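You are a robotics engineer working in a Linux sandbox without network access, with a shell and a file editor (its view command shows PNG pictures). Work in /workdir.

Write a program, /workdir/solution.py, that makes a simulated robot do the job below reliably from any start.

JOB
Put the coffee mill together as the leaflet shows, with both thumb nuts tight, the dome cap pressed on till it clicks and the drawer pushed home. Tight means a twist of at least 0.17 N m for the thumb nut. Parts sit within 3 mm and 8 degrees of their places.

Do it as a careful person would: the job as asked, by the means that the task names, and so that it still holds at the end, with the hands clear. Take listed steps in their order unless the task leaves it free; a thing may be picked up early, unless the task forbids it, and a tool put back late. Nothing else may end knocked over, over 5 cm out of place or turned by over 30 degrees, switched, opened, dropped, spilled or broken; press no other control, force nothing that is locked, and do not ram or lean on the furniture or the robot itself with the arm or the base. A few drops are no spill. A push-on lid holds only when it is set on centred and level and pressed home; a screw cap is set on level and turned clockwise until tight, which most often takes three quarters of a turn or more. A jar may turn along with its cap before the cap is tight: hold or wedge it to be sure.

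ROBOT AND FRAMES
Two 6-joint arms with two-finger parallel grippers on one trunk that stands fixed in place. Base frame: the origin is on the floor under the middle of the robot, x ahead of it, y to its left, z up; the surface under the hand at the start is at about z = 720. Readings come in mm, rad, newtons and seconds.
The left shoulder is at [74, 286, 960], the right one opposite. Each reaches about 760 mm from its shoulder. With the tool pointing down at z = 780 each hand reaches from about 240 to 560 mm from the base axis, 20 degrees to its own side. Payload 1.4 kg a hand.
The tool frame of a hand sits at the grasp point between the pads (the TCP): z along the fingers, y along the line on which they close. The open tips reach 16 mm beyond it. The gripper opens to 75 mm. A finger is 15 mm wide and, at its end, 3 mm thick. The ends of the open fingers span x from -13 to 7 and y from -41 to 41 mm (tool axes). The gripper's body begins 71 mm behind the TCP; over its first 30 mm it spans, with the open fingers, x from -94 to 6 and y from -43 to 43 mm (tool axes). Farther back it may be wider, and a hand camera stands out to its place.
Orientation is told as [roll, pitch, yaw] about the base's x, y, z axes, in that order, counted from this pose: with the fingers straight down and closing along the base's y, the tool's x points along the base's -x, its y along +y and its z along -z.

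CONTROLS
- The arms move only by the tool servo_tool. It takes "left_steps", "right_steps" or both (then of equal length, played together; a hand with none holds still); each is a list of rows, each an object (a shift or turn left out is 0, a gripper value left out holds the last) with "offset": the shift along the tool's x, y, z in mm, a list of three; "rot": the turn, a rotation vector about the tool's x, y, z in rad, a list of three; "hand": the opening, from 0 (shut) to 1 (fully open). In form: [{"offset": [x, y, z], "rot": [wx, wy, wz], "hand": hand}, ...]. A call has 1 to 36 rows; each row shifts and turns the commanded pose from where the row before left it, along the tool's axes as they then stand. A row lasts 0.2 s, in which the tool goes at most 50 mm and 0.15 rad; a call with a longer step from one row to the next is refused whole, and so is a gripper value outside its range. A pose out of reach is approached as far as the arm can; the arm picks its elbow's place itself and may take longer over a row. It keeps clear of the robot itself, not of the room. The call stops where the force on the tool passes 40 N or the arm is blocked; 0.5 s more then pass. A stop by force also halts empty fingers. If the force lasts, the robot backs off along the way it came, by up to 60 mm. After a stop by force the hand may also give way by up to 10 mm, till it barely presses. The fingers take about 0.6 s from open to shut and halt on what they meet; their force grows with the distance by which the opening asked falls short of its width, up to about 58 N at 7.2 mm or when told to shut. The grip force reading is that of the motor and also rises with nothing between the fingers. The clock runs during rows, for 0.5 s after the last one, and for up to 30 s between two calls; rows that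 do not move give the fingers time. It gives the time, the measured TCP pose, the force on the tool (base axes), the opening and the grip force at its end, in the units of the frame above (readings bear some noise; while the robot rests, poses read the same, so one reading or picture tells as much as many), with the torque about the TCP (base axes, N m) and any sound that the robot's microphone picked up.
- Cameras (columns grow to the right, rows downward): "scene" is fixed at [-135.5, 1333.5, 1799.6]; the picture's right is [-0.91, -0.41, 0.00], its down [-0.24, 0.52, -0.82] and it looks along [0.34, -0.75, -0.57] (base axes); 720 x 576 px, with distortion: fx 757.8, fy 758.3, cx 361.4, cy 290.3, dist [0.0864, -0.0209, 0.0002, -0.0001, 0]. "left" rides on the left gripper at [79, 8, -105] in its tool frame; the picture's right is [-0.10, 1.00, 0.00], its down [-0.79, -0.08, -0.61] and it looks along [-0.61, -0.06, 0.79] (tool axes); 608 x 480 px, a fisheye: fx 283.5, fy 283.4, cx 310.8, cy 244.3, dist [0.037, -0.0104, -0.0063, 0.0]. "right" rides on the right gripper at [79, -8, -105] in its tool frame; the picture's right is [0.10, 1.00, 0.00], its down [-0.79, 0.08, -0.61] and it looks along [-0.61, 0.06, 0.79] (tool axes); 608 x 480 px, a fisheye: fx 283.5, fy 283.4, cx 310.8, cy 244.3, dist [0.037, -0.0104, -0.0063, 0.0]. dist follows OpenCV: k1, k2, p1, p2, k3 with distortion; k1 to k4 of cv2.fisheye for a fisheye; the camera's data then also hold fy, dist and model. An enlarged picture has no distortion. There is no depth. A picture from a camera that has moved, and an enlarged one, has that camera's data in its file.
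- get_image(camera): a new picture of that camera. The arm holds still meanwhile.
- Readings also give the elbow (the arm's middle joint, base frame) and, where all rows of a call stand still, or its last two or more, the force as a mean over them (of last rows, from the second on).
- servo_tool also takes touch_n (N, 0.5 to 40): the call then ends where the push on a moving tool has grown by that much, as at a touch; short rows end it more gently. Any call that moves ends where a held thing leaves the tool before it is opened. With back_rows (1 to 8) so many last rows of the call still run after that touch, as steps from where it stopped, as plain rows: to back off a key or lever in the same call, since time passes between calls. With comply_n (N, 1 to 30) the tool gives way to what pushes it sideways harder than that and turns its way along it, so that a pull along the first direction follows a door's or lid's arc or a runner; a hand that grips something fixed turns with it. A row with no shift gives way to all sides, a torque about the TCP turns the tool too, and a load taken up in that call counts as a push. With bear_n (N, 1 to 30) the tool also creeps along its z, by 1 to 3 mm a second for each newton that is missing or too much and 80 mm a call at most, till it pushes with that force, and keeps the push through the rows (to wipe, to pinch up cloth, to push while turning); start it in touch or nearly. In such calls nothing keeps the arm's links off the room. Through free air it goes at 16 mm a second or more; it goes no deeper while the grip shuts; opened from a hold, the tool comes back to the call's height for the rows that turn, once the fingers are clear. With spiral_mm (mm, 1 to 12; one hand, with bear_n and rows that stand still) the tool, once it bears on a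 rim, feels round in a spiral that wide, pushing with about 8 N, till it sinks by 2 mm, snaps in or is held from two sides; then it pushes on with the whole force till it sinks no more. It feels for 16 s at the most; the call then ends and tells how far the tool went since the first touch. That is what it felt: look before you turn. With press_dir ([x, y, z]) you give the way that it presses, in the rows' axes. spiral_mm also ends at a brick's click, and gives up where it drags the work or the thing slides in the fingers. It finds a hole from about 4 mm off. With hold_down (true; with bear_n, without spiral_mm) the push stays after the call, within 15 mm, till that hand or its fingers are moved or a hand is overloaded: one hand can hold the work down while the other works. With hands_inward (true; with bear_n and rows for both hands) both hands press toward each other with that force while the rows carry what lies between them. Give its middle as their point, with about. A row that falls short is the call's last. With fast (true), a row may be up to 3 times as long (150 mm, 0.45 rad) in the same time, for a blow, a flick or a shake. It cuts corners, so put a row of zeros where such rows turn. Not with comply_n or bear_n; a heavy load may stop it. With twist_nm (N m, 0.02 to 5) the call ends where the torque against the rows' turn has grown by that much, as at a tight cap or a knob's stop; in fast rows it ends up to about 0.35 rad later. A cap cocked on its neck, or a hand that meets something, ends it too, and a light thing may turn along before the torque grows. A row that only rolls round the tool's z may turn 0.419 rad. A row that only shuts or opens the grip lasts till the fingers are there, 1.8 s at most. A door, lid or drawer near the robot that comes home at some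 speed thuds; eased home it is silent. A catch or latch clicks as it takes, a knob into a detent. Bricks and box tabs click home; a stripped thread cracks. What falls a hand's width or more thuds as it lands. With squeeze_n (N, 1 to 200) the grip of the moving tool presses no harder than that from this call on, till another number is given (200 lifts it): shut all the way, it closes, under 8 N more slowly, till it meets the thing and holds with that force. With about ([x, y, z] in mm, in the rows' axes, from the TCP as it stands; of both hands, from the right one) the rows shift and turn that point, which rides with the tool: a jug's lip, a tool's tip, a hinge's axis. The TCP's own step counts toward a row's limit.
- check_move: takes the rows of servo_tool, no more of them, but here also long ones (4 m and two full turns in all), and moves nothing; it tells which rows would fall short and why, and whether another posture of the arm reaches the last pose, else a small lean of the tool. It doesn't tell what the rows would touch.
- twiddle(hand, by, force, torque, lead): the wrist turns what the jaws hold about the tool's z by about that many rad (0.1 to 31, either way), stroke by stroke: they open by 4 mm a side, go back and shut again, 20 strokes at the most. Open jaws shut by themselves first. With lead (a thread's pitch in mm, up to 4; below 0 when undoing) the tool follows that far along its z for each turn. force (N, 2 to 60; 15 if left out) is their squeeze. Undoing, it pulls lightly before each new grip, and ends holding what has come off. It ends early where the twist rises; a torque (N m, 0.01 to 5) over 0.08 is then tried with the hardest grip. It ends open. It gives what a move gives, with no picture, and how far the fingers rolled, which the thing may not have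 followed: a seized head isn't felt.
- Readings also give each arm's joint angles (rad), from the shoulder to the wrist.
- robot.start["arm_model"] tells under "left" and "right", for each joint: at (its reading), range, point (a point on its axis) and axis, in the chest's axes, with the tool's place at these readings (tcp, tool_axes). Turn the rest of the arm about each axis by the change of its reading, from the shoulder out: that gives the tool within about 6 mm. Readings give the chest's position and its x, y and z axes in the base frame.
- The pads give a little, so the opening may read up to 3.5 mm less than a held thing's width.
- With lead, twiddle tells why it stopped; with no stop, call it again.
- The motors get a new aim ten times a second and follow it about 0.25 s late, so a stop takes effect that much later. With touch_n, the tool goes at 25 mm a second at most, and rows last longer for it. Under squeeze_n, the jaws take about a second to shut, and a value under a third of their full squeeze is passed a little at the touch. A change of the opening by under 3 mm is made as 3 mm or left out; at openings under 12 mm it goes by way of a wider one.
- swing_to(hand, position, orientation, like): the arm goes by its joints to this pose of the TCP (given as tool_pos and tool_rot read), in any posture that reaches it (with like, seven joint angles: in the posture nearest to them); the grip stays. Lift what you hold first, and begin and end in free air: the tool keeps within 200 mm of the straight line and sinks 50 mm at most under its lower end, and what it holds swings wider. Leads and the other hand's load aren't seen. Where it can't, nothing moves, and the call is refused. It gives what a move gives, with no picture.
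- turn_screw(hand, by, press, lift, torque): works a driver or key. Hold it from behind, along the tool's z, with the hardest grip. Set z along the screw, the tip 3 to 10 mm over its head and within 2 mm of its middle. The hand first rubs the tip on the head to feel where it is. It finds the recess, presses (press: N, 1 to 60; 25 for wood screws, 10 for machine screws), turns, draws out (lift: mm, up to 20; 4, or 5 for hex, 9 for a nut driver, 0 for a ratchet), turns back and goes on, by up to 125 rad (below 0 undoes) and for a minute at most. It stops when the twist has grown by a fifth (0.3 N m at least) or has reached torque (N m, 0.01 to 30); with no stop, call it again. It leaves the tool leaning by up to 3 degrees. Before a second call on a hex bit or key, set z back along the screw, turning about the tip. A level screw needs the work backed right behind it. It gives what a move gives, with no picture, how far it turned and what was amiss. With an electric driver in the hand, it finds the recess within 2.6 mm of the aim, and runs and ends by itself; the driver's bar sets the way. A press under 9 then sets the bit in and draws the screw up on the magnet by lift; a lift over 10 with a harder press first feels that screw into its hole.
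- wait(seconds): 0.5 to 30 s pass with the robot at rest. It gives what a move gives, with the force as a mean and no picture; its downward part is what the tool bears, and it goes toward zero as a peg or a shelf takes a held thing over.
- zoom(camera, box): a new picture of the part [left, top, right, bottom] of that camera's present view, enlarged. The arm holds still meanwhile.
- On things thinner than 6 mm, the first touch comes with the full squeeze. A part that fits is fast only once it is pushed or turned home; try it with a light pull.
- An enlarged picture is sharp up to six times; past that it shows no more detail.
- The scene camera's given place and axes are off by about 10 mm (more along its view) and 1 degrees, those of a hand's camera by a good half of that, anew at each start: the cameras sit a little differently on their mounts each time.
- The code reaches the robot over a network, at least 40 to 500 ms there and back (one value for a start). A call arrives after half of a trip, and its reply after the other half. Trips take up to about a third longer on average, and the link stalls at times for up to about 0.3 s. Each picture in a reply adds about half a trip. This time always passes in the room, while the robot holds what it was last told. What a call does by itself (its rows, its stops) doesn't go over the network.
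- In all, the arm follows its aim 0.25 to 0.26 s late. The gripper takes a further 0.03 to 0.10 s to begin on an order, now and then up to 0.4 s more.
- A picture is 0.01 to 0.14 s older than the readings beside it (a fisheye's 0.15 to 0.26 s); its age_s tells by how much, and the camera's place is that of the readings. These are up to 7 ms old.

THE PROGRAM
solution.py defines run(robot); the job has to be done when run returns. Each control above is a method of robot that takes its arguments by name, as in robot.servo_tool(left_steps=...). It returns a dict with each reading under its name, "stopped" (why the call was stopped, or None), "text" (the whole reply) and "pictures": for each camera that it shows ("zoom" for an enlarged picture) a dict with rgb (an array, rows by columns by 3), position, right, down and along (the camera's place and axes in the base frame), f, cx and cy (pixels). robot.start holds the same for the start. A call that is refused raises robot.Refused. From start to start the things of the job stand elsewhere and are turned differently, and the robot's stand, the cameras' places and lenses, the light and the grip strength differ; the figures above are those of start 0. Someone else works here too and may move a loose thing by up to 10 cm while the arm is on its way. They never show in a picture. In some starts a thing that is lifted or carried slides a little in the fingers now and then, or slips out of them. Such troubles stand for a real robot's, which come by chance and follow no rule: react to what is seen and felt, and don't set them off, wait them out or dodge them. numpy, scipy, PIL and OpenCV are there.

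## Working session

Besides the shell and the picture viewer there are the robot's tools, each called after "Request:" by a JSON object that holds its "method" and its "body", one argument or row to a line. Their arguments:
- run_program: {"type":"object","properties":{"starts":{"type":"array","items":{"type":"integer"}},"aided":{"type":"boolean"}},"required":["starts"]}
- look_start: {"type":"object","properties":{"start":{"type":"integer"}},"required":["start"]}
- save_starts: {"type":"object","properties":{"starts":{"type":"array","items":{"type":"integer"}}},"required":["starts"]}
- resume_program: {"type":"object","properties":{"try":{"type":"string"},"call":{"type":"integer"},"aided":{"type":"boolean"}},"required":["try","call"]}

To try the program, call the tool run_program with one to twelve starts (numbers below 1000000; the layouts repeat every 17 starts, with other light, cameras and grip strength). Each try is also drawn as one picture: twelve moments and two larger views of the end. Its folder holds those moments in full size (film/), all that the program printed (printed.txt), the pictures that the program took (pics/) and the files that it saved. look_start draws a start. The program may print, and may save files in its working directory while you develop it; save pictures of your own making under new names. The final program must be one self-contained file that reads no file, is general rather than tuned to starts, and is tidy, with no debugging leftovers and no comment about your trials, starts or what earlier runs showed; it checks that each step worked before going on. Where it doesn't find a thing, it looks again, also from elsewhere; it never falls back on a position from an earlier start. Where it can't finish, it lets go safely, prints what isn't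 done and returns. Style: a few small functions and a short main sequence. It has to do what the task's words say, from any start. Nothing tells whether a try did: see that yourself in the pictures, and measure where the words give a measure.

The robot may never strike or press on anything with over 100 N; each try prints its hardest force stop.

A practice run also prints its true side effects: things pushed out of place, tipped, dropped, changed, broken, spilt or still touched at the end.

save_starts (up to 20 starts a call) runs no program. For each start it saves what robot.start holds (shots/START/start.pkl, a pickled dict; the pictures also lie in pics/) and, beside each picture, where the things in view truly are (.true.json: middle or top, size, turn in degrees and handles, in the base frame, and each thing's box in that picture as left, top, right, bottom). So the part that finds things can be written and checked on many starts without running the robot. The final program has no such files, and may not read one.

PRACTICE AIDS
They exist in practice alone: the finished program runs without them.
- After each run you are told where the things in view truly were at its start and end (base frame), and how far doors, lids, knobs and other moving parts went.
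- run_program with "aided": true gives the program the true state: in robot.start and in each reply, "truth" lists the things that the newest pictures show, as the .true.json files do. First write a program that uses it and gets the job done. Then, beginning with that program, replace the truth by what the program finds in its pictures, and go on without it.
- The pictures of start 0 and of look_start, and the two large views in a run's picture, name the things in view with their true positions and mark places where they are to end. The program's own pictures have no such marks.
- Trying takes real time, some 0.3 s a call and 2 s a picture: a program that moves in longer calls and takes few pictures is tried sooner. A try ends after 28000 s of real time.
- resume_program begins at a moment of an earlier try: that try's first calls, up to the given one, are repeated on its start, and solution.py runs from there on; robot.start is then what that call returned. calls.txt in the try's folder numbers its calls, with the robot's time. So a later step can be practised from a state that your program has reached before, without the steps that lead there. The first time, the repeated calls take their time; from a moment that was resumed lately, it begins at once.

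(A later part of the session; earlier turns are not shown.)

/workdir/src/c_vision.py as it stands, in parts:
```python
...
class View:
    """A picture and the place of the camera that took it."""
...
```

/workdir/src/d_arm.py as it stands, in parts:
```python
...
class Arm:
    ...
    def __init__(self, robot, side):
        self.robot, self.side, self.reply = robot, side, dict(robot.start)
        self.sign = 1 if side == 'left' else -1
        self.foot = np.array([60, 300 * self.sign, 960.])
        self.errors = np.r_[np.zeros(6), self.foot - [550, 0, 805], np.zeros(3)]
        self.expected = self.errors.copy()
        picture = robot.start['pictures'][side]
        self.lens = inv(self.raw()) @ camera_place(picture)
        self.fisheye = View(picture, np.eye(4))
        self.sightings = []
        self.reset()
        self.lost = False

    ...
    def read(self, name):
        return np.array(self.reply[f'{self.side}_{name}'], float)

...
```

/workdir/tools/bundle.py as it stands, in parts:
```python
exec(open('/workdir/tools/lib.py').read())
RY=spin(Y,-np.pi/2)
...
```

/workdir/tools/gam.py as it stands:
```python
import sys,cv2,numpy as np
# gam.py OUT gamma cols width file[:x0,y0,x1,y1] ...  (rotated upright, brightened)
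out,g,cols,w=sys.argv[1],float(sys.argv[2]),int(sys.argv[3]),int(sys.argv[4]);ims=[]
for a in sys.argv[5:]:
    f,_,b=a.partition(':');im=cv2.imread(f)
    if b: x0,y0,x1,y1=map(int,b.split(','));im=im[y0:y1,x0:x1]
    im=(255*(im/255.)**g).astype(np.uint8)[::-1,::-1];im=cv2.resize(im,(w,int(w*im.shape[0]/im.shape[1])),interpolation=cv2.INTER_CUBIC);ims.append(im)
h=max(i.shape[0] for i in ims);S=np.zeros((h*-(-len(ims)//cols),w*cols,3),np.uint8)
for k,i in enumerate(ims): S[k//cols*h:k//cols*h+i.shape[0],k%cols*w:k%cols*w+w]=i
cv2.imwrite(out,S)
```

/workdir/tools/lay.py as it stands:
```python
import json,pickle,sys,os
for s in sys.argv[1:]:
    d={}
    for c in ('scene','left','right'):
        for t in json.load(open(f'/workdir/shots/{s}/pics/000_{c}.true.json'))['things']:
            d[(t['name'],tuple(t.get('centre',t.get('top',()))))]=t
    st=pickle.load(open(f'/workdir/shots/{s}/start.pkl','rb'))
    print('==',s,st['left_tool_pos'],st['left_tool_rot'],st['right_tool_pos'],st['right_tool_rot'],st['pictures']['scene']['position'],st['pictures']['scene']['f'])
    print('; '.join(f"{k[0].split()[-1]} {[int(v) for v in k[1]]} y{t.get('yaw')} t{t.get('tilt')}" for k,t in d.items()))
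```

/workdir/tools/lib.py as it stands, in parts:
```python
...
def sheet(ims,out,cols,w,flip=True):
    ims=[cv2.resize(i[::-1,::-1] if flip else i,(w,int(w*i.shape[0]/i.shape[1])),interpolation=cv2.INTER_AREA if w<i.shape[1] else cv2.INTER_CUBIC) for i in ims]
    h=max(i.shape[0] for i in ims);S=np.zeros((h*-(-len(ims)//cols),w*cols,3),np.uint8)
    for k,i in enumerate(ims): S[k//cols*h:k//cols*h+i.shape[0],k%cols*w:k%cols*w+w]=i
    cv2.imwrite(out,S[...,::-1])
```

```bash
cd /workdir; for f in runs/022_start7 runs/014_start5 runs/014_start12; do echo == $f; grep -n -B5 "left the tool" $f/log.txt | cut -c1-200 | head -12; done; grep -c . runs/015_start7/log.txt; grep -n "PLAN\|CHECK" runs/022_start7/log.txt runs/015_start7/log.txt | cut -c1-150
```

```text
== runs/022_start7
272-32 turned -60 gap 0.3 off [-7.9  8.4  6.8 -0.5 -0.7  0.4] M [0.07, -0.03, 0.04]
273- d113 mill 0.76 [ 1.6 -0.2  1.1  0.1 -0.9 -0.5]
274- d114 nut 0.82 at [ 54.9 -55.    5.5] lean 0 yaw -90 moved [-1.7  0.7 -0.3 -0.2 -0.2 -0.1]
275-   h [ 0.7 -0.9  3.2 -0.2  1.   0. ] after 5.45
276-33 turned -60 gap 0.0 off [-6.8  8.8  7.2 -0.3 -0.6  0.5] M [0.03, -0.03, 0.06]
277:   #700 right servo_tool F[ 1.8  0.9 -0.2] M[-0.01, -0.06, 0.01] gap 0.0 :: stopped in row 1 (right hand): the held thing left the tool; the commanded pose is now the measured one
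--
304- d123 mill 0.75 [ 3.1 -0.7  0.2  0.1 -0.6 -0.3]
305- d124 nut 0.81 at [ 54.4 -54.9   4.3] lean 0 yaw -90 moved [ 0.9 -0.8 -0.4  0.  -0.   0.1]
306-   h [ 0.2 -0.8  2.  -0.   0.9  0. ] after 7.96
307-48 turned -58 gap 22.9 off [-6.5  3.1 -5.4 -0.7  1.3  0.1] M [-0.01, 0.06, 0.34]
308-49 turned -58 gap 22.6 off [-6.3  3.2 -1.  -0.6  0.9 -0.1] M [-0.07, 0.01, 0.23]
== runs/014_start5
28- d11 mill score 0.84 [ 0.89  1.31  0.85 -0.12 -0.44  0.16]
29- d12 drawer released score 0.45 [-153.67    3.82  -67.98] lean 3.0 yaw 0.6 moved [-7.05  3.27 -8.6  -3.84 -4.85  2.45]
30- d13 drawer knob score 0.77 [-153.03   -3.12  -70.63] lean 6.6 yaw 5.4 moved [ 0.68 -6.95 -2.63  2.38 -5.56  4.91]
31-CHECKPOINT push 72
32-   push -40 [-81.35  -5.83  -8.7    1.32   0.55   1.29] [-13.5   3.8  12.5]
33:   #75 servo_tool {} F[ 0.7 -1.3 -0.5] M[ 0.04  0.09 -0.02] gap 13.0 :: stopped in row 6 (left hand): the held thing left the tool; the commanded pose is now the measured one
== runs/014_start12
50-   off [22.36 -6.2  37.95  1.84 -4.42 -1.27]
51- d26 bush at score 0.37 [-141.23   52.22  -75.12] lean 2.5 yaw -135.7 moved [-0.44  1.88 -1.64 -0.5   1.55 -0.63]
52-   off [22.1  -7.09 39.77  1.7  -5.15 -1.8 ]
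53-   gap 10.3 53.5
54- d27 held bush lifted score 0.27 moved [ 1.39  2.84 -5.1  -0.25 -1.11 -0.  ] world [-129.74   47.18  -56.46] 3.1
55:   #105 servo_tool {} F[-0.3 -0.1 -0.1] M[0.01 0.   0.02] gap 0.0 :: stopped in row 9 (right hand): the held thing left the tool; the commanded pose is now the measured one
141
runs/022_start7/log.txt:7:CHECKPOINT cal 35 pics 16 t None cpu 6.3
runs/022_start7/log.txt:8:PLAN drawer left cost 0.76 G [ 18.2 -40.4  33.3] tilt 24.0 w 3.6 place None cpu 0.18
runs/022_start7/log.txt:35:CHECKPOINT drawer_in 92 pics 27 t None cpu 8.92
runs/022_start7/log.txt:57:CHECKPOINT 0drawer 125 pics 41 t 154.4 cpu 12.23
runs/022_start7/log.txt:58:PLAN bush right cost 3.49 G [-3.8  0.  18.8] tilt 24.0 w 16 place None cpu 1.88
runs/022_start7/log.txt:78:CHECKPOINT bush_in 159 pics 50 t 202.3 cpu 16.17
runs/022_start7/log.txt:82:CHECKPOINT 1bush 164 pics 52 t None cpu 16.74
runs/022_start7/log.txt:83:PLAN burr right cost 2.06 G [-1.   3.6 36.8] tilt 24.0 w 42 place None cpu 0.5
runs/022_start7/log.txt:123:CHECKPOINT burr_in 217 pics 69 t 289.0 cpu 22.64
runs/022_start7/log.txt:127:CHECKPOINT 2burr 222 pics 71 t None cpu 23.35
runs/022_start7/log.txt:128:PLAN spindle right cost 0.08 G [ 1.9 -3.3 51.3] tilt 24.0 w 9.8 place None cpu 1.2
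runs/022_start7/log.txt:142:CHECKPOINT spindle_in 244 pics 77 t 322.8 cpu 26.46
runs/022_start7/log.txt:146:CHECKPOINT 3spindle 249 pics 79 t None cpu 27.07
runs/022_start7/log.txt:147:PLAN hopper left cost 3.0 G [-4.   4.  57.8] tilt 36.0 w 22 place None cpu 0.4
runs/022_start7/log.txt:182:CHECKPOINT hopper_in 298 pics 93 t 384.8 cpu 31.45
runs/022_start7/log.txt:186:CHECKPOINT 4hopper 303 pics 95 t None cpu 32.08
runs/022_start7/log.txt:187:PLAN nut right cost 1.33 G [ 3.4 -3.4 19.1] tilt 30.0 w 25 place None cpu 1.77
runs/022_start7/log.txt:202:CHECKPOINT nut_in 333 pics 102 t 431.7 cpu 37.09
runs/022_start7/log.txt:311:CHECKPOINT stop830 830 pics 138 t 1244.4 cpu 52.81
runs/022_start7/log.txt:332:CHECKPOINT 5nut 915 pics 146 t None cpu 55.65
runs/022_start7/log.txt:333:PLAN nut right cost 0.69 G [ 0.4 -0.4 17.5] tilt 24.0 w 25 place None cpu 3.21
runs/015_start7/log.txt:5:CHECKPOINT cal 31
runs/015_start7/log.txt:23:CHECKPOINT drawer 56
runs/015_start7/log.txt:38:CHECKPOINT push 81
runs/015_start7/log.txt:61:CHECKPOINT bush 123
runs/015_start7/log.txt:87:CHECKPOINT burr 167
runs/015_start7/log.txt:109:CHECKPOINT spindle 204
runs/015_start7/log.txt:120:CHECKPOINT prehopper 217
```

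```bash
cd /workdir; sed -n 8,40p runs/026_start6/log.txt | cut -c1-200; for s in 5 7 14; do echo == $s; grep -E "slide|drawer out|line up|CHECK" runs/026_start$s/log.txt | head -26 | cut -c1-130; done
```

```text
PLAN drawer left cost 2.17 G [ 16.7 -40.4  35.7] tilt 18.0 w 3.6 place None cpu 0.16
 d3 drawer 0.76 at [-67.8 393.7 -83.3] lean 13 yaw -80 moved [-2.5 -7.5 -0.7 -0.7  0.6 -0.3]
 d4 drawer 0.72 at [-68.5 396.3 -81.6] lean 13 yaw -79 moved [-0.7  2.6  1.7 -0.1 -0.1  0.5]
   off [ 0.4 -2.8 -3.2 -0.1  0.2 -0.4]
 d5 drawer 0.70 at [-69.2 396.9 -81.2] lean 13 yaw -79 moved [-0.7  0.6  0.4  0.1  0.   0.2]
   off [ 0.2 -0.9 -1.5 -0.1  0.1 -0.1]
   gap 3.2
 d6 drawer 0.73 at [-71.2 396.8 -53.1] lean 13 yaw -80 moved [-0.2  0.2 -0.6  0.3  0.3 -0.9]
 d7 mill 0.80 [ 0.2  0.3  1.   0.2 -0.3  0.3]
 d8 drawer 0.77 at [-166.8   -2.7  -34.4] lean 1 yaw -1 moved [ 0.2  0.   0.4  0.  -1.   0. ]
 d9 mill 0.80 [ 6.6  5.1  0.8 -0.2 -0.5 -0.3]
   line up [-11.6  -8.3   1.8   0.6   0.8   0.2]
 d10 mill 0.81 [ 6.8  5.2  2.9 -0.4 -1.3 -0.1]
   line up [-9.5 -2.7 -0.4 -0.3  2.6 -1.1]
 d11 mill 0.83 [ 6.6  5.   3.3 -0.5 -1.5 -0.4]
   line up [-9.2 -3.  -0.3 -0.2  2.9 -0.8]
 d12 mill 0.82 [ 6.4  4.8  3.4 -0.6 -1.6 -0.5]
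   line up [-8.9 -3.1 -0.3 -0.1  2.9 -0.7]
   slide -104 2 [-112.8   -9.2    4.5    0.     4.     5.5] [-5.6 -5.5  7.1]
 d13 mill 0.82 [ 8.2  5.2  4.1 -0.6 -1.8 -0.8]
k (most recent call last):
  File "solution.py", line 1458, in run
    try: main(robot)
         ~~~~^^^^^^^
  File "solution.py", line 1486, in main
    if part.carrier is not shop.mill: mount(shop,part);checkpoint(shop,f'{k}{part.name}')
                                      ~~~~~^^^^^^^^^^^
  File "solution.py", line 1478, in mount
    part.seat=plan.seat;part.put_in(shop,plan.arm);checkpoint(shop,part.name+'_in')
                        ~~~~~~~~~~~^^^^^^^^^^^^^^^
  File "solution.py", line 794, in put_in
    slide_in(shop, arm)
    ~~~~~~~~^^^^^^^^^^^
== 5
CHECKPOINT cal 33 pics 15 t 61.1 cpu 4.77
   line up [ 0.5  1.5  1.1 -0.2  0.5 -0.6]
   line up [ 2.1  2.6 -0.7  0.2  0.4 -0.3]
   line up [ 0.8  0.4 -2.   0.  -0.3  0.3]
   slide -104 0 [-102.5   -7.2    3.8   -0.1    1.9    6.6] [-0.4  0.8  0. ]
   slide -96 2 [-95.3  -8.3   3.6  -0.3   2.1   6.3] [-1.5  1.9  1. ]
   slide -90 0 [-90.   -7.2   3.2  -0.3   2.    6.3] [-3.3  1.8  0.6]
   slide -90 2 [-90.7 -10.9   4.4   0.5   2.8   6.2] [-6.2  7.8  1.3]
   slide -82 2 [-80.9  -5.3   3.7  -0.2   2.3   3.3] [-0.7 -0.5  2.3]
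   slide -74 0 [-72.3  -1.5   1.9   0.1   1.4   0.2] [-4.4  3.6  1.3]
   slide -66 0 [-65.2  -0.6   0.5  -0.    0.5  -0. ] [-7.2  6.7  1. ]
   slide -58 1 [-59.5   0.4   1.3   0.1   1.   -0.1] [-2.5 -0.7  3.1]
   slide -50 2 [-59.5   1.5   1.8   0.8   2.3  -0.1] [-14.7   7.5   4.5]
CHECKPOINT drawer_in 77 pics 24 t 115.9 cpu 6.85
   drawer out [-61.1  -1.   -3.4   0.   -5.2   0.6] [-0.5 -1.4  1.6]
   drawer out [-42.8  -1.6   0.9  -0.1   0.2   2.3] [-1.  -0.8 -0.9]
   drawer out [-23.9  -1.9   1.2  -0.3   0.1   2.3] [-3.2 -0.8  0.7]
   drawer out [-4.1 -1.   0.7 -0.6 -0.3  1.9] [-2.9  0.   0.3]
   drawer out [-0.1 -0.7  1.   0.4 -1.   0. ] [-1.9  2.7  2.3]
CHECKPOINT 0drawer 107 pics 36 t 154.6 cpu 8.94
   line up [ 1.2 -0.2  2.4  0.2 -0.  -0.2]
   line up [ 0.2 -1.1 -1.3 -0.1  0.1  0.2]
   line up [ 0.2 -0.9 -0.5 -0.2  0.1 -0.2]
   line up [-0.1 -0.8 -0.7 -0.2  0.1 -0.2]
CHECKPOINT bush_in 145 pics 45 t 203.7 cpu 12.67
CHECKPOINT 1bush 150 pics 47 t 207.7 cpu 13.14
== 7
CHECKPOINT cal 35 pics 16 t 57.9 cpu 4.97
   line up [-0.2 -5.6  0.8 -0.5 -0.6  1. ]
   line up [ 0.3 -0.8 -1.4  0.2  0.3  0.4]
   slide -104 0 [-103.3   -7.2    4.5   -0.2    2.2    6.3] [ 1.1 -2.6  0.9]
   slide -96 0 [-95.5  -5.9   3.6  -0.1   2.1   6.3] [-4.9  6.3  1.2]
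   slide -90 0 [-88.6  -6.1   3.2  -0.2   1.8   6.3] [-2.7  2.4 -0.1]
   slide -90 1 [-89.1 -12.1   4.1   0.    2.4   6.6] [-4.4  5.6  0.3]
   slide -82 2 [-80.2  -6.3   4.3  -0.1   2.3   3.2] [ 0.  -0.6  0.1]
   slide -74 2 [-71.9  -1.4   2.2  -0.3   1.2  -0.2] [ 0.5 -1.5  0. ]
   slide -66 2 [-63.1  -1.    1.5  -0.5   0.4  -0.2] [ 2.5 -1.9 -0.3]
   slide -58 2 [-60.1  -0.3   1.7   0.3   0.9  -0.1] [-5.   3.9  1.4]
   slide -50 2 [-59.3   1.5   2.9   1.    2.   -0.5] [-10.8   4.9   3.7]
CHECKPOINT drawer_in 77 pics 24 t 105.3 cpu 6.85
   drawer out [-61.9   2.9  -3.4   0.3  -4.9  -1.9] [0.1 0.4 1.4]
   drawer out [-42.    4.4  -3.   -0.1  -5.7  -0.9] [-1.3 -1.1  0.5]
   drawer out [-22.8   2.7   0.   -0.    0.1   0.4] [-3.5 -1.4  1.3]
   drawer out [-4.7  2.5  0.9  1.3 -0.1  0.7] [-2.5 -1.6  0.6]
   drawer out [ 0.1  2.6  0.9  1.5 -0.   0.5] [-2.7 -0.4  1.9]
CHECKPOINT 0drawer 106 pics 36 t 138.4 cpu 8.96
   line up [ 0.8 -1.3  1.  -0.1  0.  -0. ]
   line up [ 1.1 -1.   1.1 -0.1 -0.1 -0.1]
   line up [ 0.1 -0.2  0.3 -0.   0.  -0. ]
CHECKPOINT bush_in 134 pics 44 t 174.6 cpu 12.4
CHECKPOINT 1bush 139 pics 46 t 178.4 cpu 12.9
== 14
CHECKPOINT cal 35 pics 16 t 69.9 cpu 5.06
   line up [-1.6 -1.2 -0.2  0.4  0.1  0.1]
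   line up [-0.1 -1.  -0.9  0.3 -0.1  0.3]
   slide -104 1 [-102.4   -8.4    4.6   -0.5    2.4    6.4] [ 1.3 -1.8  2.1]
   slide -96 1 [-93.9  -6.9   3.5  -0.    2.    6.4] [-2.5  0.8 -0.1]
   slide -90 1 [-89.8  -6.9   3.8   0.    2.2   6.3] [-3.3  0.7 -0.4]
   slide -90 2 [-88.3 -13.9   3.7   0.    2.4   6.3] [-4.6  2.8  1. ]
   slide -82 2 [-81.6  -6.9   3.7   0.1   2.2   3. ] [-1.7  1.   1.6]
   slide -74 2 [-72.   -2.2   2.3  -0.2   1.3   0.1] [ 2.  -1.4  0.8]
   slide -66 1 [-67.    0.1   1.4  -0.    0.7  -0.3] [-1.1  0.4  0.4]
   slide -58 0 [-59.1  -0.8   1.   -0.1   0.7  -0.2] [-3.8  1.   0.7]
   slide -50 0 [-51.3  -1.1   1.1  -0.1   0.8  -0.2] [-2.   0.6  0.2]
CHECKPOINT drawer_in 77 pics 24 t 132.6 cpu 7.25
   drawer out [-50.8   0.2  -1.9  -0.2  -4.4  -0.1] [0.  0.2 0.5]
   drawer out [-31.8   0.9   0.9  -0.4   0.2   0.9] [ 4.4  4.3 -1.6]
   drawer out [-12.3  -1.4   2.5   0.9   3.3   1.7] [-6.9 -5.4  1.5]
   drawer out [-0.8 -2.   2.6  1.2  0.5  0.9] [-3.9  0.1  2.5]
CHECKPOINT 0drawer 102 pics 34 t 172.3 cpu 9.04
   line up [ 0.6  0.6 -2.2  0.3  0.3 -0. ]
CHECKPOINT bush_in 128 pics 40 t 226.9 cpu 12.21
CHECKPOINT 1bush 134 pics 42 t 232.6 cpu 12.62
```

```bash
cd /workdir; python tools/gam.py v/a.png 0.7 2 750 runs/026_start6/d008_drawer.jpg runs/026_start6/d011_mill.jpg; python tools/lay.py 6
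```

```text
== 6 [304.5, 130.9, 985.8] [0.0, 0.012, -0.004] [262.6, -462.4, 984.3] [-0.012, 0.005, 0.0] [ 235.  -149.6 1819.3] 513.1
bush [337, 61, 725] y132.0 t0; burr [569, -314, 746] y98.0 t0; spindle [491, -73, 777] y116.0 t0; hopper [465, 198, 758] y-90.0 t0; collar [314, -256, 724] y124.0 t0; crank [498, -242, 747] y-15.0 t0; drawer [476, 403, 752] y-170.0 t12; nut [326, -188, 727] y-69.0 t0; nut [518, -150, 739] y-16.0 t0; cap [574, -155, 740] y-107.0 t0; case [535, 35, 777] y-90.0 t0; board [500, 35, 726] y-90.0 t0; shorts [609, -474, 754] yNone tNone
```

View /workdir/v/a.png

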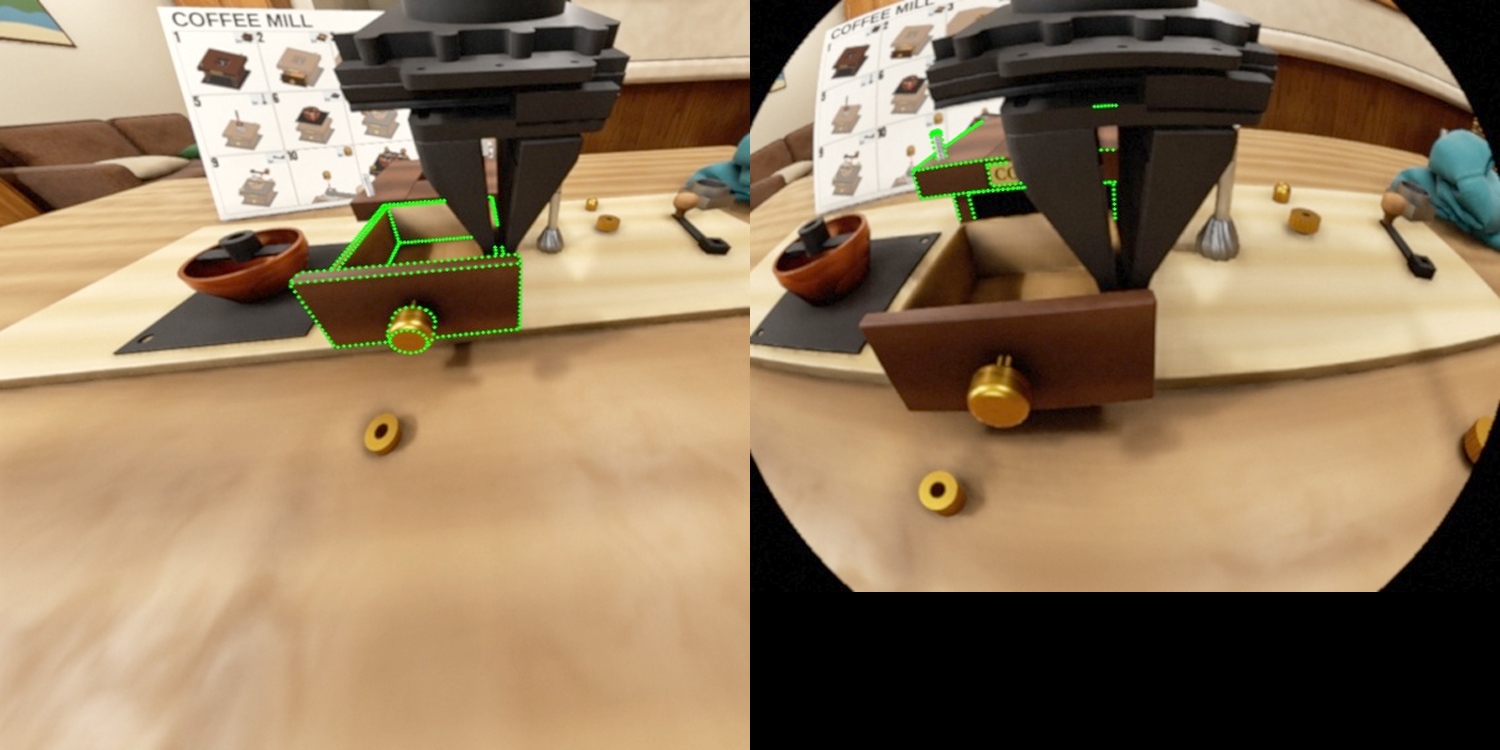

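```bash
cd /workdir
cat > /tmp/a.py <<'E'
exec(open('/workdir/tools/lib.py').read())
ims=[]
for s in (0,3,7,10,13,16):
    d=pickle.load(open(f'shots/{s}/start.pkl','rb'));v=View(d['pictures']['right'],np.eye(4))
    g=np.sqrt(sum((cv2.Sobel(v.tones,cv2.CV_32F,k,1-k)/4)**2 for k in (0,1)).sum(2))
    ims+= [v.rgb, np.repeat(np.clip(g/.5*255,0,255).astype(np.uint8)[...,None],3,2)]
sheet(ims,'v/a.png',4,500)
E
OMP_NUM_THREADS=1 python /tmp/a.py
```

```text
(no output)
```

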